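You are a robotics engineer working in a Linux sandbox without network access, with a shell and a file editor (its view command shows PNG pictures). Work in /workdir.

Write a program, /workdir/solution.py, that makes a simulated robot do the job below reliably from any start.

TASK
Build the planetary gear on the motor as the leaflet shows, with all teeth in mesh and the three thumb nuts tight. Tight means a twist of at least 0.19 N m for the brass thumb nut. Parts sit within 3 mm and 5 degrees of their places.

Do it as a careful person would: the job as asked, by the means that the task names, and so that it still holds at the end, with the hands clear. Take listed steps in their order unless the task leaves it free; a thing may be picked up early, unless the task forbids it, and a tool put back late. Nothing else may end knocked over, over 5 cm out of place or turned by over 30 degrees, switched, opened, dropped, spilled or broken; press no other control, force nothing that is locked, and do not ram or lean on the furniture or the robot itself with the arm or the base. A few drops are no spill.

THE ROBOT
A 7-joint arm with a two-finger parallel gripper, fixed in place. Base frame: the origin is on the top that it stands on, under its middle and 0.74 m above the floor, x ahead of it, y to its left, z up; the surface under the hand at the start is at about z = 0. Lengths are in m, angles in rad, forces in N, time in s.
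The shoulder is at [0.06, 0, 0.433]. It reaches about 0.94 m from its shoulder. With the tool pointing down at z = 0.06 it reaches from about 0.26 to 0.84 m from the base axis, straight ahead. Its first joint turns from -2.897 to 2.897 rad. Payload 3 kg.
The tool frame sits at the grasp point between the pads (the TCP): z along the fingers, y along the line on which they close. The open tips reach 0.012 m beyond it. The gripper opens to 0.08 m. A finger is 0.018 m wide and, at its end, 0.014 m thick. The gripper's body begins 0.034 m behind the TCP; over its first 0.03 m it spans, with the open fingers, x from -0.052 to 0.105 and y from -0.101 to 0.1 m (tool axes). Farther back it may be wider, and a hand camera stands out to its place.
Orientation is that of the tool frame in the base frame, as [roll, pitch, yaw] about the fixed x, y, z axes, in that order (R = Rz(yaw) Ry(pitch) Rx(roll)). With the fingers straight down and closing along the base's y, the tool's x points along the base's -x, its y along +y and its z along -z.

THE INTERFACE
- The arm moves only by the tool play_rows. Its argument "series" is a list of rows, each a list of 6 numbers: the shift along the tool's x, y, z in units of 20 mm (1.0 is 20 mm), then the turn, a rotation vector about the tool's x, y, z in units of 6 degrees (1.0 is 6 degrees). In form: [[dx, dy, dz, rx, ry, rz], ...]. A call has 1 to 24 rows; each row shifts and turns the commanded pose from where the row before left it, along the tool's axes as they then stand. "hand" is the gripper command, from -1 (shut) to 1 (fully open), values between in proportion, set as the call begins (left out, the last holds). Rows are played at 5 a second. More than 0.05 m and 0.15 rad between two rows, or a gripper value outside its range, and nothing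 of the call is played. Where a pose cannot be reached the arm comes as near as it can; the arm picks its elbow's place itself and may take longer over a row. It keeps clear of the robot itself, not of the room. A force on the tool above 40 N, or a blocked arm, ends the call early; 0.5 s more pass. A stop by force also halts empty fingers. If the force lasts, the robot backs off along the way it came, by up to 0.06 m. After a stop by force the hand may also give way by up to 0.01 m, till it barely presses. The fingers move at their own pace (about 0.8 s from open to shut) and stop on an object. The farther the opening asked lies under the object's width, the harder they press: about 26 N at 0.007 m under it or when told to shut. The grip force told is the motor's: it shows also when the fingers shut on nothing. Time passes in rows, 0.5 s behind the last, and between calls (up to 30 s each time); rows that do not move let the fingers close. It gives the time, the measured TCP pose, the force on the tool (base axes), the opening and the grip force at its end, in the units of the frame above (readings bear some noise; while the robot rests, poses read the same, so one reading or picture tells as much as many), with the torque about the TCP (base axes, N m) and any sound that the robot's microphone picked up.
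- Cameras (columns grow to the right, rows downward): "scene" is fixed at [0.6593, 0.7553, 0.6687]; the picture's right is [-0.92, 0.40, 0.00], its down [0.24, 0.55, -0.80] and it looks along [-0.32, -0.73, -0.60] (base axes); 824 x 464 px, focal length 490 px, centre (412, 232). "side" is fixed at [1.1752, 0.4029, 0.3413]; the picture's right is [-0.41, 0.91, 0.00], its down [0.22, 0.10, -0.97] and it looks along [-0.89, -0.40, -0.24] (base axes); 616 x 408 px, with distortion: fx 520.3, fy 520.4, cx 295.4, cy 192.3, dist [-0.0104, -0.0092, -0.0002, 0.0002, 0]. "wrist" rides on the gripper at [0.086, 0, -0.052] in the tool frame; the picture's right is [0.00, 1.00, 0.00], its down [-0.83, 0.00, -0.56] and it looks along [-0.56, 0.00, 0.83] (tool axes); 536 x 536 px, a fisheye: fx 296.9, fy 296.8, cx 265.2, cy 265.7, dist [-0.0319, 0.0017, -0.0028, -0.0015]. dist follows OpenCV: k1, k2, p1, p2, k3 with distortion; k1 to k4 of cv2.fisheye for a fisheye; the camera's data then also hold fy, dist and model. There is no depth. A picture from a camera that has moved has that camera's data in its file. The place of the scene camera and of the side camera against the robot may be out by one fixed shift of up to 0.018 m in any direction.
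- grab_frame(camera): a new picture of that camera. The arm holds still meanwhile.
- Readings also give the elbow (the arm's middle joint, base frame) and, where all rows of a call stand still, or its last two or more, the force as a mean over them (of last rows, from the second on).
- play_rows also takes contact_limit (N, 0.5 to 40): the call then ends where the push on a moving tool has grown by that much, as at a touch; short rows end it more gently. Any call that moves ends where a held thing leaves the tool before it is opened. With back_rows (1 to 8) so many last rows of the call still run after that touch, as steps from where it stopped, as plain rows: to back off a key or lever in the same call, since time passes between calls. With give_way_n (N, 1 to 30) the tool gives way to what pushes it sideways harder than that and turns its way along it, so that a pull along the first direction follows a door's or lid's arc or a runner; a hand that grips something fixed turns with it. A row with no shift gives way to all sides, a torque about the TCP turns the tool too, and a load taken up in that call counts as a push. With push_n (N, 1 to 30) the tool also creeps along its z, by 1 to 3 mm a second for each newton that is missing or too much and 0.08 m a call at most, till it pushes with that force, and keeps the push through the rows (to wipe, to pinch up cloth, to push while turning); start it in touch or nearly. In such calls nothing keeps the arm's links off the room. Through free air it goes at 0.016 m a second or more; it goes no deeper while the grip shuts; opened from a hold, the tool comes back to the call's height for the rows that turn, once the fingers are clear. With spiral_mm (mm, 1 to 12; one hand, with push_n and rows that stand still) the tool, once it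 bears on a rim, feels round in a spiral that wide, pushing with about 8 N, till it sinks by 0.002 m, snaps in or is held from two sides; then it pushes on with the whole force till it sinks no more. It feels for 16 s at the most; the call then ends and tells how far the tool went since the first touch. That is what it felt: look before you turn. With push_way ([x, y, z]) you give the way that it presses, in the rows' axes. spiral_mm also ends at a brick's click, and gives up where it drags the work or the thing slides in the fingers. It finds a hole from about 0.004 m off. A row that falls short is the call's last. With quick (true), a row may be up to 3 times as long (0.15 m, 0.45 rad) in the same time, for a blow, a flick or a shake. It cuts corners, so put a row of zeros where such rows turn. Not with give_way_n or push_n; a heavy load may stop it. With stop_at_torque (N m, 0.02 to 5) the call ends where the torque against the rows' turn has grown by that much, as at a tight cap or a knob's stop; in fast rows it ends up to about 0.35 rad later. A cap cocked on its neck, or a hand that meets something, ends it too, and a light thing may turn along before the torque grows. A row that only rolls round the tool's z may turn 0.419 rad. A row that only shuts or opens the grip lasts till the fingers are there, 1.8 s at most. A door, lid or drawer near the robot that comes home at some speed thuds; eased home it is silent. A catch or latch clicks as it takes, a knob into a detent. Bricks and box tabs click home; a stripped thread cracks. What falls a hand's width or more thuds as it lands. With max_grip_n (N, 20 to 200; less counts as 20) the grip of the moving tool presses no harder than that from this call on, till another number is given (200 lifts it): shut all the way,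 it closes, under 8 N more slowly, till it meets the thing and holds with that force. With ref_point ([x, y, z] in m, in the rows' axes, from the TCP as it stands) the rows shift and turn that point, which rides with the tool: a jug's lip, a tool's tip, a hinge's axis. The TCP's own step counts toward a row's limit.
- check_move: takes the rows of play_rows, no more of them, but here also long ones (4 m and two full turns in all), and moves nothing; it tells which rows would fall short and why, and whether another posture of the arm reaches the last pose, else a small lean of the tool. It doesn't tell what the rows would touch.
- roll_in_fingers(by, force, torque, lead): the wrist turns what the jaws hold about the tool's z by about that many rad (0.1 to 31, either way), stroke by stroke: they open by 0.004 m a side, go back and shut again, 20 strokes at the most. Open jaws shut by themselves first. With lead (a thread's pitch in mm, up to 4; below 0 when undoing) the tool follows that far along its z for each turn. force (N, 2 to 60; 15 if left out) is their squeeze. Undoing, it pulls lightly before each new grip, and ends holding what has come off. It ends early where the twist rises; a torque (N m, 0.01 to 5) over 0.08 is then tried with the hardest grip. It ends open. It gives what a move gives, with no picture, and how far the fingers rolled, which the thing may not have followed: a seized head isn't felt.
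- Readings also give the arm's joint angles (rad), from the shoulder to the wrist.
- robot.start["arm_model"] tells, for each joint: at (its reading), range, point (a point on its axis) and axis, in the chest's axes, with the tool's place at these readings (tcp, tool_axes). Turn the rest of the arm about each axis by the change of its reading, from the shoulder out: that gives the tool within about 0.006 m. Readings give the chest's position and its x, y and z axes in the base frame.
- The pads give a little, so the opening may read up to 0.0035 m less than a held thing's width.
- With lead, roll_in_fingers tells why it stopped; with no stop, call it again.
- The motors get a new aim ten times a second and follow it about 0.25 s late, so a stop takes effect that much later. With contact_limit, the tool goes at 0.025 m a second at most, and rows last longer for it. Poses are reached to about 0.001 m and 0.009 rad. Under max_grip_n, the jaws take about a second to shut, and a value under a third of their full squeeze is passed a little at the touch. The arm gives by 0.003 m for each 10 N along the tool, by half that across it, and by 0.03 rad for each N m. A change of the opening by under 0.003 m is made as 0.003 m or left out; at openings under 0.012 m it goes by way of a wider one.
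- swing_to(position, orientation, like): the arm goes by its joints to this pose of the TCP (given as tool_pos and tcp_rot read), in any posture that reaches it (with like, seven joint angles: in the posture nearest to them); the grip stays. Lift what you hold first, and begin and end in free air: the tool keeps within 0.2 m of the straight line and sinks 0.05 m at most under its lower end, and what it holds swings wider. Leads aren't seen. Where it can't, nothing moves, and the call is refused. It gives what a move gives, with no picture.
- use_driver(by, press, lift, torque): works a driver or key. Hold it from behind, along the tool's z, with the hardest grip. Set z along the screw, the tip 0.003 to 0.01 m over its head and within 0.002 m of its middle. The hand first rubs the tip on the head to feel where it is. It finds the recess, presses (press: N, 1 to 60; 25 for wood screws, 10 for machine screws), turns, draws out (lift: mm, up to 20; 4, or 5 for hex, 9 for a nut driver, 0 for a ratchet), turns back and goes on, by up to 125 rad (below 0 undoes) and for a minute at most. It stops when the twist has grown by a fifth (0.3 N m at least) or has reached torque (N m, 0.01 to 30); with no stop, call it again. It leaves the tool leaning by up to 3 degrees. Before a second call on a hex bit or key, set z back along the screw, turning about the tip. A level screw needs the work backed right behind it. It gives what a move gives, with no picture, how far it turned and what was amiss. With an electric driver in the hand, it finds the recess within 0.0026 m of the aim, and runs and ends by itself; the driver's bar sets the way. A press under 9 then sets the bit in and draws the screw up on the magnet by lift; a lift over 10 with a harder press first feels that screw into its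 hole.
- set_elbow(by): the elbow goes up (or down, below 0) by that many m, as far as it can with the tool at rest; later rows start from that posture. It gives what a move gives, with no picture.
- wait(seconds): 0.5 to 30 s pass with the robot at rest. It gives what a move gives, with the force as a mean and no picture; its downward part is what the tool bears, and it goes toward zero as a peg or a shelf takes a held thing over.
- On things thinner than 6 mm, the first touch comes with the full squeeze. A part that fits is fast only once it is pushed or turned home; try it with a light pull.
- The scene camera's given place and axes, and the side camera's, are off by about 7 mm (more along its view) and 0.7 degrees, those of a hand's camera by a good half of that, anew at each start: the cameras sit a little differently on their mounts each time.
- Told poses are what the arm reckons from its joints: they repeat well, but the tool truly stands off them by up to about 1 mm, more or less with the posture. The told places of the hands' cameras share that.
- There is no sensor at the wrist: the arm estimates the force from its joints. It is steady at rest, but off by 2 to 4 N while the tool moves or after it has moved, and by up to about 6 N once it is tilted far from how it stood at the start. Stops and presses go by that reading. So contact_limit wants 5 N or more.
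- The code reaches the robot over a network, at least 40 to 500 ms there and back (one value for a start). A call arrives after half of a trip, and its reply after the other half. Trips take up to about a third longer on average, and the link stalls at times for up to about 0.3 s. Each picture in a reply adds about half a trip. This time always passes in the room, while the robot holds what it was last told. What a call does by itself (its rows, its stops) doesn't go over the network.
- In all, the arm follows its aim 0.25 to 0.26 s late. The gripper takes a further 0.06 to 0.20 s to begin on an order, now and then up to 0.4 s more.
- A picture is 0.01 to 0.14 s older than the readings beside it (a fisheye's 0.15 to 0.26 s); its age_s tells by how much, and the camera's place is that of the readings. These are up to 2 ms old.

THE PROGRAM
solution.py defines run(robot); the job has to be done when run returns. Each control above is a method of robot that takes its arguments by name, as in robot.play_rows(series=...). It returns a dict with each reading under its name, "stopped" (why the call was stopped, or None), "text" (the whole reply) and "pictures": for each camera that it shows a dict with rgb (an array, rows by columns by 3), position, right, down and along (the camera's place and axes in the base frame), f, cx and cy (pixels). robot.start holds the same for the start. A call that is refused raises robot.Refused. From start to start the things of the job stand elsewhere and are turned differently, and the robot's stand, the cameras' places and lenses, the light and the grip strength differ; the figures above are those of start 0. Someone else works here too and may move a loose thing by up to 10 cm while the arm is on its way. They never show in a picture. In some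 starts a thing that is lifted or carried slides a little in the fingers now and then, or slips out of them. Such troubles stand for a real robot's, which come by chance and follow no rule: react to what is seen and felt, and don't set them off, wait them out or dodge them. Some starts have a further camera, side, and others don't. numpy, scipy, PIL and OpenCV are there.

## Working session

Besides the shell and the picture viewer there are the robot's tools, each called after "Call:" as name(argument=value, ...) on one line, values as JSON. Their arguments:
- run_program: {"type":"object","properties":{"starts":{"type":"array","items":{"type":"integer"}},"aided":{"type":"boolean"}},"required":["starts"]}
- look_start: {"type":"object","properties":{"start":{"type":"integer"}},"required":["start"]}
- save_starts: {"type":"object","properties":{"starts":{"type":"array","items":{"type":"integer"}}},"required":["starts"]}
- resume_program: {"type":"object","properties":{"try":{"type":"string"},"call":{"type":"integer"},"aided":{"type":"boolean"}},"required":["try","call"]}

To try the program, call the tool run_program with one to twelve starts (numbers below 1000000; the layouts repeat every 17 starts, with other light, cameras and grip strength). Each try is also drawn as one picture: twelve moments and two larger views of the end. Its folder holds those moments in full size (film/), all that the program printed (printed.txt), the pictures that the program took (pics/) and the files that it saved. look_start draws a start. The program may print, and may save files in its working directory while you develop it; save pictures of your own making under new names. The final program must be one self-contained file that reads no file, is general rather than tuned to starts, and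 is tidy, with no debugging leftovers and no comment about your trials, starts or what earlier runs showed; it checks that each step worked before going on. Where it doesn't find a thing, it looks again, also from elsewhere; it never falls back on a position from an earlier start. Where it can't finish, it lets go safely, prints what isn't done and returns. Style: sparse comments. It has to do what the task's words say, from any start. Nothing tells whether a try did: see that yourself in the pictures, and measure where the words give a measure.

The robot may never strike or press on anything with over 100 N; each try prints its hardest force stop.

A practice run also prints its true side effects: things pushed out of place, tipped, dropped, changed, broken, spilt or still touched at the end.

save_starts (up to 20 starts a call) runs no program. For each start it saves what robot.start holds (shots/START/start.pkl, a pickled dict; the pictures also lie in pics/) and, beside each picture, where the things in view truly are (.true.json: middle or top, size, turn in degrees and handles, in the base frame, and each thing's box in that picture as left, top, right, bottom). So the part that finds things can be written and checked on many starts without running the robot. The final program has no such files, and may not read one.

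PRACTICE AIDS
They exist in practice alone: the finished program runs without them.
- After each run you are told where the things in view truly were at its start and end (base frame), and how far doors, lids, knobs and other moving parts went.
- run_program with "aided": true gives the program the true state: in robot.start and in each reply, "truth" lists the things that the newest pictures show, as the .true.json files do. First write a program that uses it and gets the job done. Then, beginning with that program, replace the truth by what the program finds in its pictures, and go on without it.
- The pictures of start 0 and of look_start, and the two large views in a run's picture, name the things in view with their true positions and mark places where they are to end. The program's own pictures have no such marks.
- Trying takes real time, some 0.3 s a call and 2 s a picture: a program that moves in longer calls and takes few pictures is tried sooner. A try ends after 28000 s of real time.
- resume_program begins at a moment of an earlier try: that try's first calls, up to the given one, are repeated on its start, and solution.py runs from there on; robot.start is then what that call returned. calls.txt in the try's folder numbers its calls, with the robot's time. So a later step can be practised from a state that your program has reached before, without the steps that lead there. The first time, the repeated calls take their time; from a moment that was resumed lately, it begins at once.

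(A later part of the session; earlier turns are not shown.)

```bash
cd /workdir; cat src/g_plan.py src/h_bench.py
```

```text
TIP = 0.0123
WALL = 0.0493
GRIP_WIDTH = dict(bush=0.012, sun=0.0346, planet=0.0336, ring=0.0139, retainer=0.022, nut=0.025)
GRIP_HEIGHT = dict(bush=0.020, sun=0.021, planet=0.019, ring=0.016, retainer=0.0142, nut=0.0155)
HOVER = (0.17, 0.24, 0.33)


def lattice(xs, ys, zs):
    return np.stack(np.meshgrid(xs, ys, zs), -1).reshape(-1, 3)


ACROSS = np.linspace(-0.103, 0.103, 21)
BODY = np.vstack([lattice([-0.022, 0, 0.022], ACROSS, [-0.035]), lattice([-0.025, 0.025], ACROSS, [-0.05]),
                  lattice([-0.028, 0.028], ACROSS, [-0.066]), lattice([-0.032, 0.032], ACROSS[::2], [-0.088, -0.11]),
                  lattice([-0.053, -0.04], [-0.018, 0, 0.018], [-0.046, -0.065, -0.085]),
                  lattice([0.08, 0.1], [-0.014, 0.014], [-0.05]), lattice([0.113], [-0.014, 0.014], [-0.068, -0.088]),
                  lattice([0.045, 0.065], [0], [-0.07]),
                  hoops(0.085, (-0.125, -0.15)), hoops(0.06, (-0.18, -0.22, -0.26, -0.3), 12)])


def lowest(lean):
    """The least height of the TCP that keeps the fingertips off the top."""
    return 0.0018 + TIP * np.cos(lean) + 0.009 * abs(np.sin(lean))


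def fingers(width):
    side = np.vstack([lattice([-0.009, 0, 0.009], width / 2 + np.array([0, 0.007, 0.014]), [TIP, 0.0]),
                      lattice([-0.011, 0.011], width / 2 + np.array([0.005, 0.028]), [-0.012, -0.03])])
    return np.vstack([side, side * [1, -1, 1]])


def shell(kind):
    """Points on a part, from the middle of its top face."""
    rim = RIMS[kind][0][0]
    rim = rim[::len(rim) // 24]
    return np.vstack([rim, rim - HEIGHT[kind] * UP])


def part_gap(part, P):
    gap = drum_gap(P, part.p, RADIUS[part.kind], HEIGHT[part.kind])
    if part.kind == 'retainer' and part.yaw is not None:
        low, high = np.array([0, -0.011, -1]), np.array([0.056, 0.011, HEIGHT['retainer']])
        gap = np.min([box_gap((P - part.p) @ turn((part.yaw + k * TAU / 3) * UP), low, high) for k in range(3)], 0)
    return gap


class Planner:
    """Finds ways and grips that keep the arm, the hand and its load clear of the room."""

    def __init__(self, chain, room):
        self.chain, self.room = chain, room

    def room_for(self, pose, width, load=None, skip=None):
        """The least gap beyond the safety margins; below 0 the pose is not clear."""
        (p, R), room = pose, self.room
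        body, tips = p + BODY @ R.T, p + fingers(width) @ R.T
        P = np.vstack([body, tips])
        gaps = [body[:, 2].min() - 0.004, room.motor_gap(P).min() - 0.004,
                room.leaflet_gap(P).min() - 0.008, room.stand_gap(P).min() - 0.004]
        low = P[P[:, 2] < 0.03]
        if load is not None:
            Q = p + load @ R.T
            gaps += [room.motor_gap(Q).min() - 0.002, room.leaflet_gap(Q).min(), room.stand_gap(Q).min()]
            low = np.vstack([low, Q[Q[:, 2] < 0.03]])
        if len(low):
            gaps += [part_gap(s, low).min() - 0.003 for s in room.parts if s is not skip and flat(s.p - p) < 0.25]
        return min(gaps) + (skip.slack if skip else 0.0)

    def arm_room(self, q):
        _, _, points, _ = self.chain.pose(q)
        P = points[4] + np.outer(np.linspace(0, 1, 6), points[3] - points[4])
        return self.room.leaflet_gap(P).min() - 0.085

    def clear(self, a, b, *hand, **options):
        """Whether the straight line from a to b is clear, or at least gets no tighter than a is."""
        floor = min(0.0, self.room_for(a, *hand, **options) - 0.0005)
        return all(self.room_for(pose, *hand, **options) >= floor for pose in steps(a, b, 0.015, 0.12))

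    def joints_along(self, way, q):
        """The joints at the end of straight lines through the poses, or None."""
        for a, b in zip(way, way[1:]):
            for pose in steps(a, b, 0.045, 0.36):
                q = None if q is None else self.chain.near(*pose, q)
                if q is None or self.arm_room(q) < 0:
                    return None
        return q

    def ways_up(self, pose, height, *hand, **options):
        """Clear ways from a pose to free air."""
        p, R = pose
        if p[2] > height - 0.012:
            yield [pose]
            return
        outward = unit(heading(p - self.chain.shoulder))
        ways = [UP, -R[:, 2] / abs(R[2, 2]), UP + 0.6 * outward, UP + 1.2 * outward,
                UP - 0.5 * self.room.leaflet_axes[:, 0], UP - 0.5 * outward]
        for first in ways[:2] if R[2, 2] > -0.999 else ways[:1]:
            middle = p + first * max(0.045 - p[2], 0.0), R
            for way in ways if self.clear(pose, middle, *hand, **options) else ():
                top = middle[0] + way * (height - middle[0][2]), R
                if self.room_for(top, *hand, **options) > 0.02 and self.clear(middle, top, *hand, **options):
                    yield [pose, middle, top]

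    def way_up(self, pose, q, height, *hand, **options):
        """A way to free air that the arm can follow from the joints q, and the joints at its end; or None."""
        for way in self.ways_up(pose, height, *hand, **options):
            end = self.joints_along(way, q)
            if end is not None:
                return way, end
        return None

    def swing_clear(self, q0, q1, *hand):
        for t in np.linspace(0, 1, 4 + int(abs(q1 - q0).max() / 0.2)):
            q = q0 + (q1 - q0) * t
            pose = self.chain.pose(q)[:2]
            if self.room_for(pose, *hand) < 0.018 or self.arm_room(q) < 0 or pose[0][2] < 0.14:
                return False
        return True

    def reach(self, pose, *hand, twist=0.0, **options):
        """The joints for a clear pose that can be come at from free air, or None."""
        if self.room_for(pose, *hand, **options) < 0:
            return None
        q = self.chain.joints(*pose, twist)
        if q is None or self.arm_room(q) < 0 or self.way_up(pose, q, HOVER[0], *hand, **options) is None:
            return None
        return q


class Grip:
    """A way to hold a part: the tool's yaw and lean and the TCP's place, all from the part's own axes.
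    A grip that is not final serves only to bring the part to a better place."""

    def __init__(self, kind, yaw, lean, offset, final=True):
        self.kind, self.final = kind, final and lean == 0
        self.R = down(yaw) @ turn([0, lean, 0])
        self.offset = at(offset, max(GRIP_HEIGHT[kind], lowest(lean)))
        self.offset[:2] -= 0.004 * self.R[:2, 2]

    def pose(self, p, yaw):
        A = turn(yaw * UP)
        return at(p, 0.0) + A @ self.offset, A @ self.R

    def load(self):
        return (shell(self.kind) + HEIGHT[self.kind] * UP - self.offset) @ self.R


def grips(kind, lean):
    if kind == 'ring':
        return [Grip(kind, yaw, lean, (WALL, 0)) for yaw in (TAU / 4, -TAU / 4)]
    if kind == 'retainer':
        return [Grip(kind, yaw, lean, (r, 0), r < 0.03) for r in (0.02, 0.045) for yaw in (np.pi, 0)]
    if kind == 'sun':
        # Set off towards one pin, the fingers pass the bushes on the other two.
        return [Grip(kind, k * TAU / 12, lean, (1, 0, -1, 0)[k % 4] * 0.003 * unit(k * TAU / 12), k % 2 == 0)
                for k in range(12)]
    return [Grip(kind, TAU / 24 if kind == 'planet' else 0, lean, (0, 0))]


def like_yaws(kind, yaw):
    """The turns under which a part is the same."""
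    return [yaw] if kind == 'sun' else yaw + np.arange(0, TAU - 1e-6, PERIOD[kind])


LEANS = (0, -0.15, 0.15, -0.3, 0.3, -0.4, 0.4, -0.5, 0.5, -0.58, 0.6, 0.75, 0.85)
PLAY = 0.012


class Held:
    """A part in the fingers, in the tool's axes."""

    def __init__(self, kind, x, tool, width=None):
        p, R = tool
        self.kind, self.width = kind, width
        self.p, self.A = R.T @ (x[:3] - p), R.T @ attitude(x)
        self.load = self.p + shell(kind) @ self.A.T

    def pose(self, tool):
        p, R = tool
        A = R @ self.A
        return np.r_[p + R @ self.p, heading(A[:, 0]), -A[1, 2], A[0, 2]]

    def tool(self, p, z, yaw):
        """The tool pose that holds the part level, with its underside at z."""
        R = turn(yaw * UP) @ self.A.T
        return at(p, z + HEIGHT[self.kind]) - R @ self.p, R


class Bench:
    """Looks the top over, and moves about on it."""

    def __init__(self, robot):
        self.robot, self.arm = robot, Arm(robot)
        self.room = self.plan = self.centre = self.pins = None
        self.overviews = []

    def travel(self, pose, q=None, skip=None):
        """Brings the tool to a clear pose. Returns whether it got there."""
        arm, plan = self.arm, self.plan
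        hand = arm.width, arm.held.load if arm.held else None
        q = arm.chain.joints(*pose) if q is None else arm.chain.near(*pose, q)
        if q is None:
            return False
        if np.linalg.norm(pose[0] - arm.p) < 0.15 and plan.clear(arm.aim, pose, *hand, skip=skip):
            end = plan.joints_along([arm.aim, pose], arm.posture())
            if end is not None and abs(end - q).max() < 0.3 and abs(end - arm.q).max() < 0.8:
                if not arm.follow([pose], step=0.02) and self.arrived():
                    return True
        for height in HOVER:
            over = plan.way_up(pose, q, height, *hand, skip=skip)
            if over and self.rise(height, *hand, skip=skip) and self.cross(over[0][-1], over[1], hand, height == HOVER[-1]):
                return not arm.follow(over[0][-2::-1], step=0.03) and self.arrived()
        return False

    def rise(self, height, *hand, skip=None):
        """Lifts the tool to free air. Returns whether it got there."""
        arm, plan = self.arm, self.plan
        up = plan.way_up(arm.aim, arm.posture(), height, *hand, skip=skip)
        way = up[0] if up else max(plan.ways_up(arm.aim, height, *hand, skip=skip), default=None,
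                                   key=lambda way: -abs(flat(way[-1][0] - arm.chain.shoulder) - 0.4))
        return way is not None and (len(way) == 1 or not arm.follow(way[1:], step=0.03, rest=0))

    def cross(self, pose, q, hand, high):
        """Goes through free air to a pose with the joints q; a load is carried gently. Returns whether it got there."""
        arm = self.arm
        if high or self.plan.swing_clear(arm.q, q, *hand):
            if arm.held and max(abs(arm.q[4]), abs(q[4])) < TWIST:
                arc = [arm.chain.pose(k)[:2] for k in np.linspace(arm.q, q, 8)[1:-1]]
                arm.follow(arc + [pose], step=0.025, rest=0)
            if not arm.swing(*pose, q):
                return True
            if self.plan.clear(arm.aim, pose, *hand):
                arm.follow([pose], step=0.025)
                return not arm.swing(*pose, q) or self.arrived()
        return False

    def arrived(self):
        return np.less(apart((self.arm.p, self.arm.R), self.arm.aim), (0.003, 0.03)).all()

    def view(self, pose, twists=(0,)):
        """A picture from this pose, if it is clear and within reach."""
        for twist in twists:
            q = self.plan.reach(pose, self.arm.width, twist=twist)
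            if q is not None and self.travel(pose, q):
                return self.arm.look()
        return None

    def find_motor(self):
        arm = self.arm
        scene = Cam(self.robot.start['pictures']['scene'])
        scene.prepare(top_colour(scene.rgb)[0])
        _, centre, _ = spot_motor(scene)
        arm.follow([(at(arm.p, max(arm.p[2], 0.35)), arm.R), (at(centre, 0.35), arm.R)], rest=0)
        cams = []
        for yaw in np.radians([90, 180, 270, 360]):
            pose = at(centre, 0.35), down(heading(centre - arm.chain.shoulder) + yaw)
            q = arm.chain.joints(*pose)
            if q is not None and not (arm.swing(*pose, q) or arm.follow([])):
                cams.append(arm.look())
        for cam in cams:
            cam.prepare(arm.top)
        score, centre, yaw = max((spot_motor(cam, centre, 0.25) for cam in cams), key=lambda found: found[0])
        dbg('motor', score, centre, yaw)
        return cams, centre, yaw

    def survey(self):
        arm = self.arm
        cams, centre, yaw = self.find_motor()
        centre, yaw, _, arm.mount, share = calibrate(cams, centre, yaw, None, arm.mount, (8, 5, 3, 2))
        score, leaflet, back = spot_leaflet([cam.mounted(arm.mount) for cam in cams], centre)
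        dbg('high', centre, yaw, share, 'leaflet', score, leaflet, back)
        self.room = Room(centre, yaw, leaflet, back)
        self.plan = Planner(arm.chain, self.room)
        ahead = heading(centre - arm.chain.shoulder)
        aside = [(at(centre + 0.16 * unit(ahead + s * 1.3), 0.34), down(ahead + np.pi + s * 0.9)) for s in (1, -1)]
        cams += filter(None, map(self.view, aside))
        near = [(at(centre - 0.015 * unit(a), 0.15), down(a)) for a in ahead + np.radians(np.arange(360, 89, -45))]
        close = list(filter(None, map(self.view, near)))
        centre, yaw, _, arm.mount, _ = calibrate(cams + close, centre, yaw, None, arm.mount, (6, 3))
        pin = spot_pins([cam.mounted(arm.mount) for cam in close], centre)
        centre, yaw, pin, arm.mount, share = calibrate(cams + close, centre, yaw, pin, arm.mount, (3, 2, 1.5))
        pins = pin + np.arange(3) * TAU / 3
        self.pins = np.roll(pins, -np.argmin(abs(wrap(pins - yaw, TAU / 4))))
        self.room.motor = self.centre = centre
        dbg('close', len(close), centre, np.degrees(yaw), np.degrees(self.pins), arm.mount, share)
        self.overviews = [cam.mounted(arm.mount) for cam in cams]
        self.chart(self.overviews, centre, 0.62)

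    def chart(self, cams, around, half):
        """Brings the list of loose parts up to date with what these pictures show."""
        room = self.room
        found = merged([part for cam in cams for part in spot_parts(cam, room, around, half)])
        room.parts = [s for s in room.parts if not any(gone(cam, room, s) for cam in cams)]
        for part in found:
            if all(flat(part.p - s.p) > 0.018 for s in room.parts):
                room.parts.append(part)
                dbg('new', part.kind, part.p[:2], round(part.weight))

    def view_poses(self, p, low):
        """Poses from which the camera looks down on p, the steepest first."""
        ahead = heading(p - self.arm.chain.shoulder)
        yaws = ahead + np.pi + np.radians([0, 30, -30, 60, -60, 90, -90, 120, -120, 150, -150, 180])
        for height, slant, lean in ((low, 0.25, 0), (low, 0.6, 0), (low + 0.06, 0.3, 0), (low + 0.06, 0.7, 0),
                                    (low + 0.06, 0.5, 0.3), (low + 0.14, 0.5, 0), (low + 0.14, 0.8, 0.3)):
            for yaw in yaws:
                R = down(yaw) @ turn([0, lean, 0])
                eye = at(p, height) + height * np.tan(slant) * unit(yaw)
                sight = np.linspace(eye, at(p, 0.02), 12)
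                if self.room.motor_gap(sight).min() > 0.012 and self.room.leaflet_gap(sight).min() > 0.012:
                    yield eye - R @ CAMERA_PLACE, R

    def views(self, p, low, count):
        """Pictures of p from different sides."""
        sides = []
        for pose in self.view_poses(p, low):
            if all(flat(pose[1][:, 0] - side) > 1.2 for side in sides):
                cam = self.view(pose, TWISTED if low < 0.2 and flat(p - self.arm.chain.shoulder) < 0.22 else (0,))
                if cam:
                    yield cam
                    sides.append(pose[1][:, 0])
                if len(sides) == count:
                    return

    def look_round(self, p):
        self.chart(list(self.views(p, 0.28, 2)), p, 0.3)

    def inspect(self, part):
        """Looks at a part from above and notes its place and turn. Returns whether it is there."""
        kind, cams = part.kind, []
        for cam in self.views(part.p, 0.115 if kind in SMALL else 0.17, 3):
            self.chart([cam], part.p, 0.13)
            if part not in self.room.parts:
                return False
            x, share = locate(kind, cam, part.p, HEIGHT[kind], 0.014)
            dbg('inspect', kind, part.p[:2], x, share)
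            if share > 0.5:
                cams.append(cam)
                part.p, part.yaw, clear = at(x, 0.0), x[3], 1.0
                if kind == 'sun':
                    part.yaw, clear = flat_side(cams, x)
                    dbg('flat', np.degrees(part.yaw), clear)
                if clear > 0.1:
                    break
        return bool(cams)
```

```bash
cd /workdir; cat src/i_job.py
```

```text
SEAT = dict(bush=DECK, sun=DECK, planet=DECK, ring=DECK, retainer=DECK + 0.019, nut=DECK + 0.029)
ENTRY = dict(bush=PIN_TOP, sun=0.0885, planet=0.091, ring=0.090, retainer=PIN_TOP, nut=PIN_TOP)
TWISTS = dict(sun=[4, -4, 8, -8], planet=[2, -2, 4, -4, 7, -7, 10, -10], ring=[0.6, -0.6, 1.2, -1.2, 2, -2, 3, -3],
              retainer=[0.7, -0.7, 1.5, -1.5])
ABOVE = 0.124
PITCH = 0.001
TIGHT = 0.19


class Hands(Bench):
    """Takes parts from the top and sets them down."""

    def choose_grip(self, part, fits):
        """The best grip that is clear on the top; fits tells whether a grip can also set the part in its place."""
        plan, width = self.plan, GRIP_WIDTH[part.kind]
        twists = TWISTED if flat(part.p - plan.chain.shoulder) < 0.55 else (0,)
        ways = sorted(itertools.product(LEANS, twists), key=lambda way: abs(way[0]) + 0.16 * abs(way[1]))
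        for part.slack, (lean, twist) in itertools.product((0.0, 0.003), ways):
            options = []
            for grip in grips(part.kind, lean):
                final = grip.final and fits(grip)
                for yaw in like_yaws(part.kind, part.yaw):
                    pose = grip.pose(part.p, yaw)
                    gap, side = plan.room_for(pose, width + PLAY, skip=part), heading(pose[1][:, 0])
                    key = lean, twist, round(side / 0.6)
                    if gap >= 0 and key not in part.failed:
                        cost = 0.05 * abs(wrap(side - heading(self.arm.R[:, 0]))) - 30 * min(gap, 0.015) - final
                        options.append((cost, key, final, grip, yaw, pose))
            for _, key, final, grip, yaw, pose in sorted(options, key=lambda option: option[0]):
                q = plan.reach(pose, width + PLAY, twist=twist, skip=part)
                if q is not None and plan.way_up(pose, q, HOVER[0], width, grip.load(), skip=part):
                    part.failed.add(key)
                    dbg('grip', key, final, part.slack, q)
                    return grip, yaw, q, final
        part.failed.clear()
        return None

    def take(self, part, grip, yaw, q):
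        """Grips a part and lifts it a little. Returns whether it is in the fingers."""
        arm, kind, width = self.arm, part.kind, GRIP_WIDTH[part.kind]
        arm.open(width + PLAY)
        way = self.plan.way_up(grip.pose(part.p, yaw), q, HOVER[0], width + PLAY, skip=part)[0]
        if not self.travel(way[1], q, part):
            return False
        x, share = locate(kind, arm.look(), part.p, HEIGHT[kind], 0.004)
        dbg('before', x, share)
        if share < 0.35:
            return False
        yaw += wrap(x[3] - yaw, PERIOD[kind]) * (kind not in ('bush', 'nut'))
        p, R = grip.pose(x, yaw)
        if not arm.follow([(way[1][0] + p - way[0][0], R), (p, R)], step=0.004, contact_limit=8):
            self.close_on(kind, np.r_[x[:3], yaw, 0, 0], p)
        if arm.held:
            self.room.parts.remove(part)
        arm.go(way[1][0], step=0.01)
        return bool(arm.held)

    def close_on(self, kind, x, p):
        """Shuts the fingers on a part at x and notes how it sits in them, or opens again."""
        arm = self.arm
        arm.shut()
        cam = arm.look()
        x[:2] += arm.R[:2, 1] * ((arm.p - p) @ arm.R[:, 1])
        x, share = fit_part(kind, [cam], x, reaches=(4, 2.5, 1.5))
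        dbg('gripped', x, share, arm.width)
        if abs(arm.width - GRIP_WIDTH[kind] + 0.001) < 0.0025 and share > 0.3:
            arm.held = Held(kind, x, cam.tool, arm.width)
        else:
            arm.open(GRIP_WIDTH[kind] + PLAY)

    def check_hold(self):
        """Measures anew how the part sits in the fingers. Returns whether it is still held well."""
        arm, held = self.arm, self.arm.held
        cam = arm.look()
        x0 = held.pose(cam.tool)
        x, share = fit_part(held.kind, [cam], x0)
        if share < 0.6 or flat(x - x0) > 0.0005:
            slides = np.outer(np.arange(-0.004, 0.0091, 0.0005), [0, 0, -1, 0, 0, 0])
            start = max(x0 + slides, key=lambda x: agreement(held.kind, cam, x))
            x, share = fit_part(held.kind, [cam], start, shift=0.0002, rise=0.002, tilt=0.01, reaches=(4, 2.5, 1.5))
        dbg('in hand', (x - x0) * 1000, share)
        if share < 0.45:
            return False
        arm.held = Held(held.kind, x, cam.tool, held.width)
        return arm.held.p[2] < TIP - 0.003 and flat(x[4:]) < 0.08

    def free_places(self, kind):
        """Bare spots of the top with room all round them, the best first."""
        room = self.room
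        P = plane(self.centre, 0.0, 0.4, 0.02)
        green = np.max([in_sight(cam, P) * cam.sample(greenness(cv2.blur(cam.img, (3, 3))), P) for cam in self.overviews], 0)
        bare = cv2.blur(green.astype(np.float32), (9, 9)) > 0.9
        free = np.min([room.motor_gap(P) - 0.06, room.leaflet_gap(P) - 0.1, room.stand_gap(P) - 0.1,
                       0.14 - abs(flat(P - self.arm.chain.shoulder) - 0.45)]
                      + [flat(P - s.p) - RADIUS[s.kind] - 0.02 for s in room.parts], 0) - RADIUS[kind]
        cost = 0.04 * flat(P - self.centre) + 0.08 * flat(P - self.arm.p) - np.minimum(free, 0.04) + ~bare
        return P.reshape(-1, 3)[np.argsort(cost.ravel())[:30]]

    def set_down(self):
        """Sets the held part down where it can be taken from any side."""
        arm, held = self.arm, self.arm.held
        for p in self.free_places(held.kind):
            for yaw in held.pose(arm.aim)[3] + np.radians([0, 45, -45, 90, -90, 135, -135, 180]):
                low, R = held.tool(p, 0.0, yaw)
                if self.plan.reach((low, R), arm.width + PLAY, held.load) is None or not self.travel((low + 0.03 * UP, R)):
                    continue
                if not arm.go(low + 0.01 * UP, step=0.005, rest=0, contact_limit=8):
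                    arm.go(low - 0.001 * UP, step=0.001, contact_limit=6)
                arm.open(arm.width + PLAY)
                arm.go(low + 0.03 * UP, step=0.01)
                self.room.parts.append(Part(held.kind, p))
                return
        raise Trouble(f'there is no free place for the {held.kind}')

    def search(self, kind):
        """The loose parts of a kind; if none is known, the top is searched."""
        spots = [self.centre + r * unit(a) for r in (0.2, 0.4) for a in np.arange(6) * TAU / 6 + 2.6 * r]
        spots = [p for p in spots if self.room.leaflet_gap(p) > 0.02 and 0.2 < flat(p) < 0.9]
        for p in spots + [None]:
            parts = [s for s in self.room.parts if s.kind == kind]
            if parts:
                return sorted(parts, key=lambda s: (s.tries, flat(s.p - self.centre)))
            if p is not None:
                self.look_round(p)
        raise Trouble(f'no {kind} is to be found')

    def fetch(self, kind, fits):
        """Takes a part of this kind with a grip that fits its place on the motor."""
        for _ in range(12):
            part = self.search(kind)[0]
            part.tries += 1
            if not self.inspect(part):
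                if part in self.room.parts:
                    self.room.parts.remove(part)
                self.look_round(part.p)
                continue
            choice = self.choose_grip(part, fits)
            if choice and self.take(part, *choice[:3]):
                if choice[3]:
                    return
                self.set_down()
        raise Trouble(f'no {kind} can be taken')


class Job(Hands):
    """Mounts the parts on the motor."""

    def __init__(self, robot):
        super().__init__(robot)
        self.phase, self.tight = dict(sun=[], planet=[]), False

    def place(self, kind, n):
        """Where the n-th part of a kind belongs, and the turns that it may have there."""
        pin = self.pins[n]
        p = self.centre + PIN_CIRCLE * unit(pin) * (COUNT[kind] == 3)
        if kind == 'sun':
            return p, [pin]
        if kind == 'planet':
            return p, pin - TAU / 24 - self.phase['sun'][-1] + np.array([np.pi, 0])
        if kind == 'ring':
            return p, self.pins + TAU / 6 + heading(unit(12 * np.array(self.phase['planet'])).sum(0)) / 36
        if kind == 'nut':
            return p, [heading(p - self.arm.chain.shoulder) + TAU * 5 / 8]
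        return p, self.pins if kind == 'retainer' else [pin + np.pi, pin]

    def way_in(self, held, p, yaws):
        """The turn for which the hand is clear of the leaflet and within reach over the place, or None."""
        options = []
        for yaw in yaws:
            q = self.plan.reach(held.tool(p, ABOVE, yaw), GRIP_WIDTH[held.kind], held.load)
            if q is not None:
                options.append((abs(q[4]) + 0.1 * len(options), yaw))
        return min(options)[1] if options else None

    def bring(self, p, yaw):
        """Carries the held part over its place; it is turned and checked beside the motor. Returns whether it is there."""
        arm, plan = self.arm, self.plan
        hand, over = (arm.width, arm.held.load), arm.held.tool(p, ABOVE, yaw)
        for side in heading(arm.p - self.centre) + np.radians([0, 30, -30, 60, -60, 90, -90, 135, -135, 180]):
            beside = arm.held.tool(self.centre + (0.1 + RADIUS[arm.held.kind]) * unit(side), ABOVE, yaw)
            q = plan.reach(beside, *hand)
            if plan.joints_along([beside, over], q) is not None and plan.clear(beside, over, *hand):
                break
        else:
            beside = over
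        if not (self.travel(beside) and self.check_hold()):
            return False
        return not arm.follow([arm.held.tool(p, ABOVE, yaw)], step=0.02) and self.arrived()

    def height(self):
        """The height of the held part's underside."""
        return self.arm.held.pose((self.arm.p, self.arm.R))[2] - HEIGHT[self.arm.held.kind]

    def line_up(self, p, z, yaw):
        """Lowers the held part to z in free air, steering out the arm's slack."""
        arm, trim = self.arm, np.zeros(6)
        for level in np.r_[z + 0.007, z + 0.004, z + 0.002, z + 0.001, z]:
            goal = arm.held.tool(p, level, yaw)
            if arm.go(goal[0] + trim[:3], turn(trim[3:]) @ goal[1], step=0.003, rest=0, contact_limit=8):
                return
            trim += 0.6 * np.r_[at(goal[0] - arm.p, 0), rotvec(goal[1] @ arm.R.T)]
        dbg('lined up', (goal[0] - arm.p) * 1000, rotvec(goal[1] @ arm.R.T))

    def sink(self, z):
        """Lowers the held part to z, or until it is held up. Returns whether it got there."""
        arm = self.arm
        for _ in range(8):
            before = self.height()
            goal = max(z, before - 0.013)
            step = 0.0006 if before > ENTRY[arm.held.kind] - 0.002 else 0.001
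            held_up = arm.go(arm.aim[0] - (before - goal) * UP, step=step, rest=0, contact_limit=8) or arm.force[2] > 7
            dbg('sink', round(self.height() * 1000, 1), bool(held_up))
            if arm.force[2] > 7:
                arm.go(at(arm.aim[0], arm.p[2]), rest=0)
            if self.height() < z + 0.0008:
                return True
            if held_up and self.height() > before - 0.0003:
                return False
        return False

    def insert(self, p, yaw):
        """Works the held part down to its seat. Returns whether it got there."""
        arm, kind = self.arm, self.arm.held.kind
        low = SEAT[kind] + 0.0008
        self.line_up(p, ENTRY[kind] + 0.002, yaw)
        for twist in [0, None] + TWISTS.get(kind, []) + [None]:
            dbg('twist', twist)
            if twist is None:
                arm.feel(push_n=8, spiral_mm=1.5)
            elif twist:
                arm.follow([(arm.aim[0] + 0.0012 * UP, arm.aim[1]),
                            arm.held.tool(p, self.height() + 0.0012, yaw + np.radians(twist))], angle=0.05, rest=0)
            there = self.sink(low)
            if there and kind in SMALL:
                return True
            # A part may have slid in the fingers, and a wide one may have tilted in them.
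            held, level = arm.held, self.check_hold()
            if level and self.height() < low + 0.0012:
                return True
            if not level:
                arm.held = held
            if there and not level:
                arm.go(held.tool(p, ENTRY[kind] + 0.012, yaw)[0], step=0.004)
                if not self.check_hold():
                    return False
                self.line_up(p, ENTRY[kind] + 0.002, yaw)
        return False

    def measure(self, kind, p):
        """The pose of a level part at its place, at whatever height it rests; None if there is none."""
        ahead = heading(p - self.arm.chain.shoulder)
        cams = [self.view((at(p, 0.155), down(ahead + a))) for a in np.radians([105, 225, 345])]
        cams = list(filter(None, cams))
        found = [locate(kind, cam, p, z, 0.003)[0] for cam in cams[:2]
                 for z in np.arange(SEAT[kind], PIN_TOP + 0.001, 0.0015) + HEIGHT[kind]]
        x = max(found, key=lambda x: sum(agreement(kind, cam, x) for cam in cams), default=None)
        if x is None:
            return None
        x, share = fit_part(kind, cams, x, rise=0.002)
        dbg('measured', kind, (x[:3] - at(p, SEAT[kind] + HEIGHT[kind])) * 1000, share)
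        return x if share > 0.45 and flat(x[:3] - p) < 0.005 else None

    def judge(self, kind, p):
        """The pose of the part that the fingers have left at this place, or None."""
        arm = self.arm
        arm.go(at(arm.aim[0], max(arm.aim[0][2], 0.145)), step=0.015)
        x, share = locate(kind, arm.look(), p, SEAT[kind] + HEIGHT[kind], 0.002)
        dbg('placed', kind, (x[:2] - p[:2]) * 1000, share)
        return x if share > 0.55 and flat(x[:3] - p) < 0.0011 else self.measure(kind, p)

    def regrip(self, kind, x, yaws):
        """Takes up a part that rests above its seat. Returns whether it is in the fingers."""
        arm = self.arm
        arm.open(GRIP_WIDTH[kind] + 0.008)
        for yaw, grip in itertools.product(yaws, grips(kind, 0)):
            yaw += wrap(x[3] - yaw, PERIOD[kind]) * (kind not in ('bush', 'nut'))
            p, R = grip.pose(x, yaw)
            p[2] += x[2] - HEIGHT[kind]
            if grip.final and self.travel((at(p, 0.155), R)):
                if not arm.go(p, step=0.004, contact_limit=8):
                    self.close_on(kind, np.r_[x[:3], yaw, 0, 0], p)
                arm.go(p + (ABOVE + HEIGHT[kind] - x[2]) * UP, step=0.004)
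                return bool(arm.held)
        return False

    def screw(self, p, yaw):
        """Runs the held nut down its pin. Returns whether it has come near its seat."""
        arm = self.arm
        self.line_up(p, PIN_TOP + 0.002, yaw)
        self.sink(PIN_TOP - 0.002)
        left = PIN_TOP - SEAT['nut']
        for force in (20,) + (GRIP_FORCE,) * 5:
            arm.roll(by=min(left / PITCH * TAU + 1, 17), force=force, torque=0.3, lead=PITCH * 1000)
            arm.open(GRIP_WIDTH['nut'] + PLAY)
            arm.go(at(arm.aim[0], 0.14), step=0.01)
            self.travel((at(p, 0.14), down(yaw)))
            cam, top = arm.look(), SEAT['nut'] + HEIGHT['nut']
            x = max((np.r_[at(p, top + z), 0, 0, 0] for z in np.arange(0, 0.008, 0.0005)), key=lambda x: agreement('nut', cam, x))
            x, share = fit_part('nut', [cam], x, shift=0.0003, rise=0.002)
            dbg('nut', x[:3] * 1000, share)
            left = max(x[2] - top, 0.0)
            if share < 0.45 or arm.go(at(p, SEAT['nut'] + GRIP_HEIGHT['nut'] + left), step=0.005, contact_limit=8):
                return False
            if left < 0.0007:
                return True
        return False

    def tighten(self, p, yaw):
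        """Turns the nut on with the hardest grip. Returns whether it holds the twist that makes it tight."""
        arm, p, stalls = self.arm, at(p, SEAT['nut'] + GRIP_HEIGHT['nut']), 0
        for _ in range(24):
            arm.go(p, down(yaw + 0.8))
            arm.shut()
            widths, strokes = [arm.width], np.interp(arm.grip, (22, 32), (8, 2))
            for a in (0.4, 0.0, -0.4, -0.8):
                arm.go(p, down(yaw + a), angle=0.41 if stalls % 3 == 2 else 0.07, rest=0)
                widths.append(arm.width)
            arm.open(GRIP_WIDTH['nut'] + PLAY)
            # Once the nut stands, the pads ride over its corners.
            stalls += np.ptp(widths) > 0.00022
            dbg('stroke', np.array(widths) * 1000, stalls)
            if stalls >= strokes and arm.roll(by=2.0, force=GRIP_FORCE, torque=TIGHT + 0.01):
                arm.open(GRIP_WIDTH['nut'] + PLAY)
                return True
        return False

    def read_phases(self):
        """Notes how the teeth of the mounted gears stand."""
        cam = self.view((at(self.centre, 0.15), down(heading(self.centre - self.arm.chain.shoulder) + TAU * 5 / 8)))
        for kind, phases in self.phase.items():
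            for n in range(len(phases) if cam else 0):
                x, share = locate(kind, cam, self.place(kind, n)[0], DECK + HEIGHT[kind], 0.002)
                if share > 0.5:
                    phases[n] = wrap(x[3] - self.pins[n] - (kind == 'planet') * TAU / 24, TAU / 12)
        dbg('phases', self.phase)

    def fit_in(self, kind, p, yaws):
        """Brings the held part to its seat and lets go, or sets it down again. Returns whether it is on the motor."""
        arm = self.arm
        yaw = self.way_in(arm.held, p, yaws)
        if yaw is not None and self.bring(p, yaw):
            if kind == 'nut':
                self.tight = self.screw(p, yaw) and self.tighten(p, yaw)
                return True
            if self.insert(p, yaw):
                arm.open(arm.width + 0.008)
                return True
            arm.go(at(arm.aim[0], arm.held.tool(p, ABOVE, yaw)[0][2]), step=0.005)
        self.set_down()
        return False

    def mount(self, kind, n):
        """Mounts the n-th part of a kind."""
        arm, x = self.arm, None

        def fits(grip):
            return self.way_in(Held(kind, np.r_[0, 0, HEIGHT[kind], 0, 0, 0], grip.pose((0, 0), 0)), p, yaws) is not None

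        self.tight = False
        for _ in range(8):
            if kind in ('planet', 'ring') and x is None:
                self.read_phases()
            p, yaws = self.place(kind, n)
            try:
                if x is None:
                    self.fetch(kind, fits)
                elif not self.regrip(kind, x, yaws):
                    x = self.measure(kind, p)
                    continue
                x = self.judge(kind, p) if self.fit_in(kind, p, yaws) else None
            except Slipped as slip:
                dbg('slipped', slip.args[0])
                arm.go(at(arm.p, max(arm.p[2] + 0.03, 0.145 * (flat(arm.p - self.centre) < 0.1))), step=0.01)
                self.look_round(at(slip.args[0], 0.0))
                x = self.measure(kind, p) if flat(slip.args[0][:3] - p) < 0.02 else None
            if x is not None and x[2] < SEAT[kind] + HEIGHT[kind] + 0.0018:
                if kind in self.phase:
                    self.phase[kind].append(0.0)
                if kind == 'nut' and not self.tight:
                    raise Trouble('the nut does not get tight')
                return
        raise Trouble(f'the {kind} does not go on')

    def leave(self):
        """Sets down what the fingers hold and takes the hand clear."""
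        arm = self.arm
        if self.plan is None:
            return
        try:
            if arm.held:
                self.set_down()
        except (Trouble, Slipped):
            if arm.held:
                arm.go(at(arm.aim[0], 0.0), step=0.004, contact_limit=6)
                arm.open(arm.width + PLAY)
        if not self.rise(HOVER[1], arm.width):
            arm.go(arm.aim[0] + 0.05 * UP, step=0.01)


def run(robot):
    job = Job(robot)
    to_do = [(kind, n) for kind in COUNT for n in range(COUNT[kind])]
    try:
        job.survey()
        while to_do:
            dbg('=====', *to_do[0])
            job.mount(*to_do[0])
            to_do.pop(0)
    except (Trouble, robot.Refused) as trouble:
        print(f'Stopped: {trouble}. Not done:', ', '.join(f'{kind} {n + 1}' for kind, n in to_do))
    job.leave()
```

```bash
cd /workdir; cat src/b_colour.py src/b_edges.py src/c_motor.py; cat dev/rec.py; cat dev/util.py; cat dev/sum.sh dev/lg.sh
```

```text
# Colours are judged against the green top, which every camera sees.
def tints(image):
    f = np.log(np.maximum(image, 0) + 4)
    return f[..., 0] - f[..., 1], f[..., 2] - f[..., 1], f.mean(-1)


def top_colour(rgb):
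    f = cv2.GaussianBlur(rgb.astype(np.float32), (0, 0), 1.5)[::3, ::3]
    a, b, _ = tints(f)
    green = (abs(0.4 * a + 0.6 * b + 0.16) < 0.05) & (abs(a - b) < 0.35) & (f[..., 1] > 40)
    return (np.median(f[green], axis=0), green.mean()) if green.any() else (None, 0.0)


def greenness(image):
    a, b, _ = tints(image)
    return ramp(np.hypot(a + 0.2, b + 0.115), 0.15, 0.07)


def greyness(image):
    a, b, _ = tints(image)
    return (1 - greenness(image)) * ramp(abs(a - b), 0.3, 0.15)


def edges(cam, image, P, T, reach, rising=False):
    """Seeks an edge across each model point: its pixel, the normal there and its strength."""
    uv = cam.proj(P)
    t = cam.proj(P + T * 1e-4) - uv
    t /= flat(t)[:, None] + 1e-12
    n = np.c_[-t[:, 1], t[:, 0]]
    s = np.arange(-reach - 1.25, reach + 1.26, 0.25)
    profile = 0
    for k in (-0.8, 0, 0.8):
        g = (uv[:, None] + n[:, None] * s[None, :, None] + t[:, None] * k).astype(np.float32)
        profile = profile + cv2.remap(image, g[..., 0], g[..., 1], cv2.INTER_CUBIC) / 3
    slope, s = profile[:, 6:] - profile[:, :-6], s[3:-3]
    if not rising:
        slope = np.linalg.norm(slope, axis=2)
    peak = (slope[:, 1:-1] >= slope[:, 2:]) & (slope[:, 1:-1] > slope[:, :-2])
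    score = np.where(peak, slope[:, 1:-1] * np.exp(-0.5 * (s[1:-1] / reach) ** 2), -1)
    i, j = np.arange(len(P)), np.argmax(score, 1) + 1
    a, b, c = slope[i, j - 1], slope[i, j], slope[i, j + 1]
    offset = s[j] + 0.25 * np.clip(0.5 * (a - c) / (a - 2 * b + c - 1e-9), -1, 1)
    return uv + n * offset[:, None], n, np.where(score.max(1) > 0, b, 0)


def crosses(A, B, low, high):
    """Whether the segments from A to B pass through a box."""
    t0, t1 = (np.array(low) - A) / (B - A + 1e-12), (np.array(high) - A) / (B - A + 1e-12)
    return np.maximum(np.minimum(t0, t1).max(-1), 0) < np.minimum(np.maximum(t0, t1).min(-1), 1)


def in_sight(cam, P):
    uv = cam.proj(P)
    seen = ((uv > 6) & (uv < np.array(cam.rgb.shape[1::-1]) - 6)).all(-1)
    if cam.tool is None:
        return seen
    seen &= (flat(uv - cam.c) < 285) & (uv[..., 1] < 470 - ((uv[..., 0] - cam.c[0]) / 265) ** 2 * 70)
    p, R = cam.tool
    A, B, w = (cam.p - p) @ R, (P - p) @ R, cam.width / 2
    for side in ([1, 1, 1], [1, -1, 1]):
        seen &= ~crosses(A * side, B * side, (-0.0105, w - 0.001, -0.012), (0.0105, w + 0.016, 0.013))
        seen &= ~crosses(A * side, B * side, (-0.012, w + 0.007, -0.04), (0.012, w + 0.03, -0.005))
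    return seen


def fit(model, x0, sigma, reaches):
    """Fits model(x), a list of (camera, points, tangents, outline mask, sight mask), to the pictures' edges.
    Outline points are sought as the border of the green top. Returns x and the share of points that agree."""
    x0, sigma = np.array(x0, float), np.array(sigma, float)
    x = x0
    for reach in reaches:
        found, total = [], 0
        for cam, P, T, outline, seen in model(x):
            uv, n, strength = edges(cam, cam.img, P, T, reach)
            good = strength > 8
            if outline.any():
                uv[outline], _, rise = edges(cam, cam.chroma, P[outline], T[outline], reach, rising=True)
                good[outline] = rise > 3.5
            seen = seen & in_sight(cam, P)
            found.append((good & seen, uv, n))
            total += seen.sum()

        def residual(x):
            return np.concatenate([((m[0].proj(m[1]) - uv) * n).sum(1)[ok] for m, (ok, uv, n) in zip(model(x), found)])

        for _ in range(3):
            r = residual(x)
            J = np.array([(residual(x + d) - r) / 1e-3 for d in np.diag(sigma) * 1e-3]).T
            w = 1 / (1 + (r / max(0.4, reach / 4)) ** 2)
            x = x - sigma * np.linalg.solve(J.T @ (J * w[:, None]) + np.eye(len(x)), J.T @ (w * r) + (x - x0) / sigma)
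    return x, (abs(residual(x)) < 0.8).sum() / max(total, 20)


DECK, DISC, BASE, BASE_TOP = 0.072, 0.05966, 0.0748, 0.0072
PIN_CIRCLE, PIN_TOP = 0.030, 0.1083


def spot_motor(cam, around=(0.3, 0.1), half=0.8):
    """The motor's middle and its base plate's turn, with a score: a pale disc over a dark square, amid green."""
    res = 0.004
    soft = cv2.GaussianBlur(cam.img, (0, 0), 1.0)
    green, grey, light = greenness(soft), greyness(soft), soft.mean(2)
    low, high = plane(around, BASE_TOP, half, res), plane(around, DECK, half, res)
    k = plane((0, 0), 0, 0.125, res)
    r = flat(k)

    def mean(image, P, mask):
        return cv2.filter2D(cam.sample(image, P), -1, (mask / mask.sum()).astype(np.float32))

    dark = grey * ramp(light, 106, 76)
    pale = grey * ramp(light, 51, 81)
    disc = mean(pale, high, r < DISC - 0.004) - 0.5 * mean(pale, high, abs(r - DISC - 0.01) < 0.005)
    best = (-1.0, None, 0.0)
    for yaw in np.arange(0, TAU / 4, TAU / 72):
        out = np.maximum(abs(k @ unit(yaw)), abs(k @ unit(yaw + TAU / 4))) - BASE
        score = np.cbrt(disc * mean(dark, low, abs(out + 0.009) < 0.006) * mean(green, low, abs(out - 0.009) < 0.006))
        i = np.unravel_index(np.argmax(score), score.shape)
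        if score[i] > best[0]:
            best = (score[i], at(low[i], 0.0), yaw)
    return best


def posts(cam, feet, radius, heights):
    """Both side lines of upright cylinders, as points and tangents."""
    P, T = [], []
    for foot in feet:
        across = unit(heading(cam.p - foot) + TAU / 4)
        for side in (1, -1):
            P.append(foot + side * radius * across + np.outer(heights, UP))
            T.append(np.outer(0 * heights + side, UP))
    return np.vstack(P), np.vstack(T)


def motor_edges(cam, centre, yaw, pin_angle=None):
    centre = at(centre, 0.0)
    a = np.arange(90) * TAU / 90
    rim = centre + DISC * unit(a) + DECK * UP
    P, T, seen = [rim], [unit(a + TAU / 4)], [((cam.p - rim) * unit(a)).sum(1) < 0]
    for side in yaw + np.arange(4) * TAU / 4:
        facing = (cam.p - centre) @ unit(side) > BASE
        line = centre + BASE * unit(side) + np.outer(np.linspace(-0.066, 0.066, 24), unit(side + TAU / 4))
        line[:, 2] = 0.0 if facing else BASE_TOP
        clear = True
        for z, radius in ((0.1, 0.058), (DECK, 0.063), (0.06, 0.063), (0.035, 0.05)):
            clear &= flat(cam.p + (line - cam.p) * (z - cam.p[2]) / (line[0, 2] - cam.p[2]) - centre) > radius
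        P, T, seen = P + [line], T + [unit(np.full(24, side + TAU / 4))], seen + [clear]
    outline = np.ones(186, bool)
    if pin_angle is not None:
        feet = centre + PIN_CIRCLE * unit(pin_angle + np.arange(3) * TAU / 3)
        sides, along = posts(cam, feet, 0.00293, np.linspace(0.078, 0.106, 12))
        P, T, seen = P + [sides], T + [along], seen + [flat(sides - cam.p) > 0.03]
        outline = np.r_[outline, np.zeros(len(sides), bool)]
    return cam, np.vstack(P), np.vstack(T), outline, np.concatenate(seen)


def spot_pins(cams, centre):
    """The direction of a pin: the turn at which the pins' sides lie on the strongest edges."""
    angles = np.arange(0, TAU / 3, TAU / 360)
    score = np.zeros(len(angles))
    for cam in cams:
        grey = cv2.GaussianBlur(np.log(cam.img.mean(2) + 10), (0, 0), 0.8)
        slope = np.minimum(np.hypot(cv2.Sobel(grey, -1, 1, 0), cv2.Sobel(grey, -1, 0, 1)), 0.6)
        for i, a in enumerate(angles):
            P, _ = posts(cam, centre + PIN_CIRCLE * unit(a + np.arange(3) * TAU / 3), 0.0029, np.linspace(0.076, 0.104, 15))
            score[i] += cam.sample(slope, P[None]).mean()
    return angles[np.argmax(score)]


def calibrate(cams, centre, yaw, pin_angle, mount, reaches):
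    """Fits the motor's place and the camera's seat on the hand to several wrist pictures."""
    def model(x):
        return [motor_edges(cam.mounted(x[4:]), x[:2], x[2], None if pin_angle is None else x[3]) for cam in cams]

    sigma = np.r_[0.01, 0.01, 0.1, 0.05, [0.005] * 3, [0.01] * 3]
    x, share = fit(model, np.r_[centre[:2], yaw, pin_angle or 0.0, mount], sigma, reaches)
    return at(x, 0.0), x[2], None if pin_angle is None else x[3], x[4:], share


import pickle as _pk, traceback as _tb
class _Rec:
    def __init__(s, robot):
        s._r = robot; s.start = robot.start; s.Refused = robot.Refused; s.n = 0; s.last = robot.start; s.log = open('log.txt', 'w'); s.tag = ''
        _pk.dump({k: v for k, v in robot.start.items()}, open('start.pkl', 'wb'))
    def __getattr__(s, name):
        f = getattr(s._r, name)
        def call(**kw):
            s.n += 1
            who = '>'.join(x.name for x in _tb.extract_stack()[:-1] if x.filename.endswith('solution.py') and x.name not in ('run', '_main', 'follow', 'go', '<module>'))
            try: d = f(**kw)
            except Exception as e:
                s.log.write(f'{s.n} {name} {who} REFUSED {e}\n'); s.log.flush(); raise
            if name == 'grab_frame':
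                pics = {k: dict(v, rgb=cv2.imencode('.png', v['rgb'])[1]) for k, v in d['pictures'].items()}
                _pk.dump({'pictures': pics, 'arm': {k: v for k, v in s.last.items() if k != 'pictures'}, 'truth': d.get('truth'), 'who': who}, open(f'p{s.n:04d}.pkl', 'wb'))
                s.log.write(f'{s.n} PIC {who}\n')
            elif name == 'check_move':
                s.log.write(f'{s.n} check {who} {d["text"][:200]!r}\n')
            else:
                s.last = d
                o = {k: v for k, v in kw.items() if k not in ('series', 'position', 'orientation', 'like')}
                extra = {k: v for k, v in d.items() if k not in ('t', 'tool_pos', 'tcp_rot', 'ft_force', 'torque', 'gripper_width', 'gripper_force', 'joint angles', 'elbow', 'chest position', 'chest axes', 'pictures', 'stopped', 'text', 'truth', 'mean force', 'stops so far') and not k.startswith(('joints allow', 'stopped in'))}
                s.log.write(f"{s.n} t{d['t']} {name[:5]} {who} n{len(kw.get('series', []))} {o} p{(np.array(d['tool_pos']) * 1000).round(1).tolist()} r{d['tcp_rot']} F{d.get('mean force', d['ft_force'])} T{d['torque']} w{d['gripper_width']} g{d['gripper_force']} {(d['stopped'] or '')[:110]} {extra or ''}\n")
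            s.log.flush()
            return d
        return call
_main = run
def run(robot):
    global REC
    np.set_printoptions(precision=4, suppress=True, linewidth=200)
    REC = _Rec(robot)
    try: _main(REC)
    except Exception as e:
        REC.log.write('   # EXC ' + _tb.format_exc().replace('\n', '\n   #   ') + '\n'); REC.log.flush(); print('EXC', repr(e))
def dbg(*a):
    REC.log.write('   # ' + ' '.join(str(x) for x in a) + '\n'); REC.log.flush()
import sys,pickle,json,glob,numpy as np,cv2
np.set_printoptions(precision=4,suppress=True,linewidth=200)
def grid(ims,n):
    ims=list(ims)
    while len(ims)%n: ims.append(np.zeros_like(ims[0]))
    return np.vstack([np.hstack(ims[i:i+n]) for i in range(0,len(ims),n)])
def save(f,im):
    im=np.clip(im,0,255).astype(np.uint8); cv2.imwrite(f,im[:,:,::-1] if im.ndim==3 else im)
def start(s): return pickle.load(open(f'/workdir/shots/{s}/start.pkl','rb'))
def truth(s):
    seen={}
    for f in glob.glob(f'/workdir/shots/{s}/pics/*.true.json'):
        for x in json.load(open(f))['things']: seen[(x['name'],tuple(x['centre']))]=x
    return list(seen.values())
def src(g,*names):
    for n in names or sorted(f.split('/')[-1] for f in glob.glob('/workdir/src/*.py')):
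        f=glob.glob(f'/workdir/src/{n}*')[0]; exec(compile(open(f).read(),f,'exec'),g)
def label(im,t):
    im=np.ascontiguousarray(np.clip(im,0,255).astype(np.uint8)); cv2.putText(im,str(t),(4,16),0,0.5,(255,255,0),1); return im
def pic(f):
    d=pickle.load(open(f,'rb'))
    for v in d['pictures'].values(): v['rgb']=cv2.imdecode(v['rgb'],1)
    return d
def wrist(g,f,mount=np.zeros(6),top=None):
    d=pic(f); cam=g['Cam'](d['pictures']['wrist']); t,share=g['top_colour'](cam.rgb); cam.prepare(t if top is None else top); cam.told=cam.p
    cam.tool=(np.array(d['arm']['tool_pos']),cam.R@g['CAMERA_AXES'].T); cam.width=d['arm']['gripper_width']; cam.d=d
    return cam.mounted(mount)
def rundir(n): return glob.glob(f'/workdir/runs/{int(n):03d}_*')[0]
def pics(n,who=''): return [f for f in sorted(glob.glob(rundir(n)+'/p0*.pkl')) if who in pickle.load(open(f,'rb'))['who']]
def rundir(n):
    n=str(n); a,_,b=n.partition('_'); return glob.glob(f'/workdir/runs/{int(a):03d}_start{b or "*"}')[0]
def pics(n,who=''): return [f for f in sorted(glob.glob(rundir(n)+'/p0*.pkl')) if who in pickle.load(open(f,'rb'))['who']]
KIND={'brass bush':'bush','brass thumb nut':'nut','sun gear':'sun','planet gear':'planet','ring gear':'ring','retainer':'retainer','leaflet':'leaflet'}
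def layout(s):
    T=[]
    for t in truth(s%17)+truth(s%17+17):
        if not any(KIND[t['name']]==k and np.linalg.norm(np.array(t['centre'][:2])-p[:2])<0.006 for k,p,_ in T): T.append((KIND[t['name']],np.array(t['centre']),np.radians(t['yaw'])))
    return T
def mount_of(n):
    import re
    l=[l for l in open(rundir(n)+'/log.txt') if l.startswith('   # close')][0]
    return np.array(re.findall(r'\[([^\]]*)\]',l)[-1].split(),float)
def W(g,n,k): return wrist(g,f'{rundir(n)}/p{k:04d}.pkl',mount_of(n))
def draw(g,cam,kind,x,box=None,s=2,gain=1.0,foot=False):
    im=cv2.resize(np.clip(cam.rgb*gain,0,255).astype(np.uint8),None,fx=s,fy=s,interpolation=cv2.INTER_CUBIC)
    _,P,T,_,seen=g['part_edges'](kind,cam,x,foot); seen=seen&g['in_sight'](cam,P); uv=(cam.proj(P)+0.5)*s-0.5
    for u,v in uv[seen]: cv2.circle(im,(int(round(u)),int(round(v))),0,(0,255,0),1)
    if box is None:
        c=uv[seen].mean(0).astype(int); h=int(150*s/2); box=(max(c[0]-h,0),max(c[1]-h,0),2*h,2*h)
    return im[box[1]:box[1]+box[3],box[0]:box[0]+box[2]]
def room_of(g,n):
    import re
    L=open(rundir(n)+'/log.txt').read().split('\n'); num=lambda l:[float(x) for x in re.findall(r'-?\d+\.\d*(?:e-?\d+)?',l)]
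    h=num([l for l in L if l.startswith('   # high')][0]); c=num([l for l in L if l.startswith('   # close')][0])
    room=g['Room'](np.array(c[:3]),h[3],np.array(h[6:9]),h[9]); ch=g['Chain'](pickle.load(open(rundir(n)+'/start.pkl','rb')))
    return room,g['Planner'](ch,room),np.radians(c[4:7])
#!/bin/bash
# sum.sh RUN: how each try ended
for d in /workdir/runs/$(printf %03d $1)_*; do echo "${d##*/}: $(grep -c ===== $d/log.txt) steps, twists $(grep -c '# twist [^0]\|# twist 0\.' $d/log.txt), measured $(grep -c '# measured' $d/log.txt), grips $(grep -c '# grip ' $d/log.txt), strokes $(grep -c '# stroke' $d/log.txt), refused $(grep -c REFUSED $d/log.txt), short $(grep -c 'out of reach' $d/log.txt) $(head -c 200 $d/printed.txt | tr '\n' ' ')"; done
#!/bin/bash
# lg.sh run from to : compact log
d=$(ls -d /workdir/runs/$(printf %03d ${1%_*})_start$([[ $1 == *_* ]] && echo ${1#*_} || echo '*') | head -1)
awk -v a=${2:-0} -v b=${3:-99999} '{ if ($1 != "#") n=$1; if (n>=a && n<=b) print }' $d/log.txt | sed -E 's/ [a-z_>]*>([a-z_]+>[a-z_]+) / \1 /; s/np.float64//g; s/array//g; s/([0-9]\.[0-9]{4})[0-9]+/\1/g; s/, /,/g; s/ \{\}//; s/ T\[[^]]*\]//' | cut -c1-${W:-200}
```

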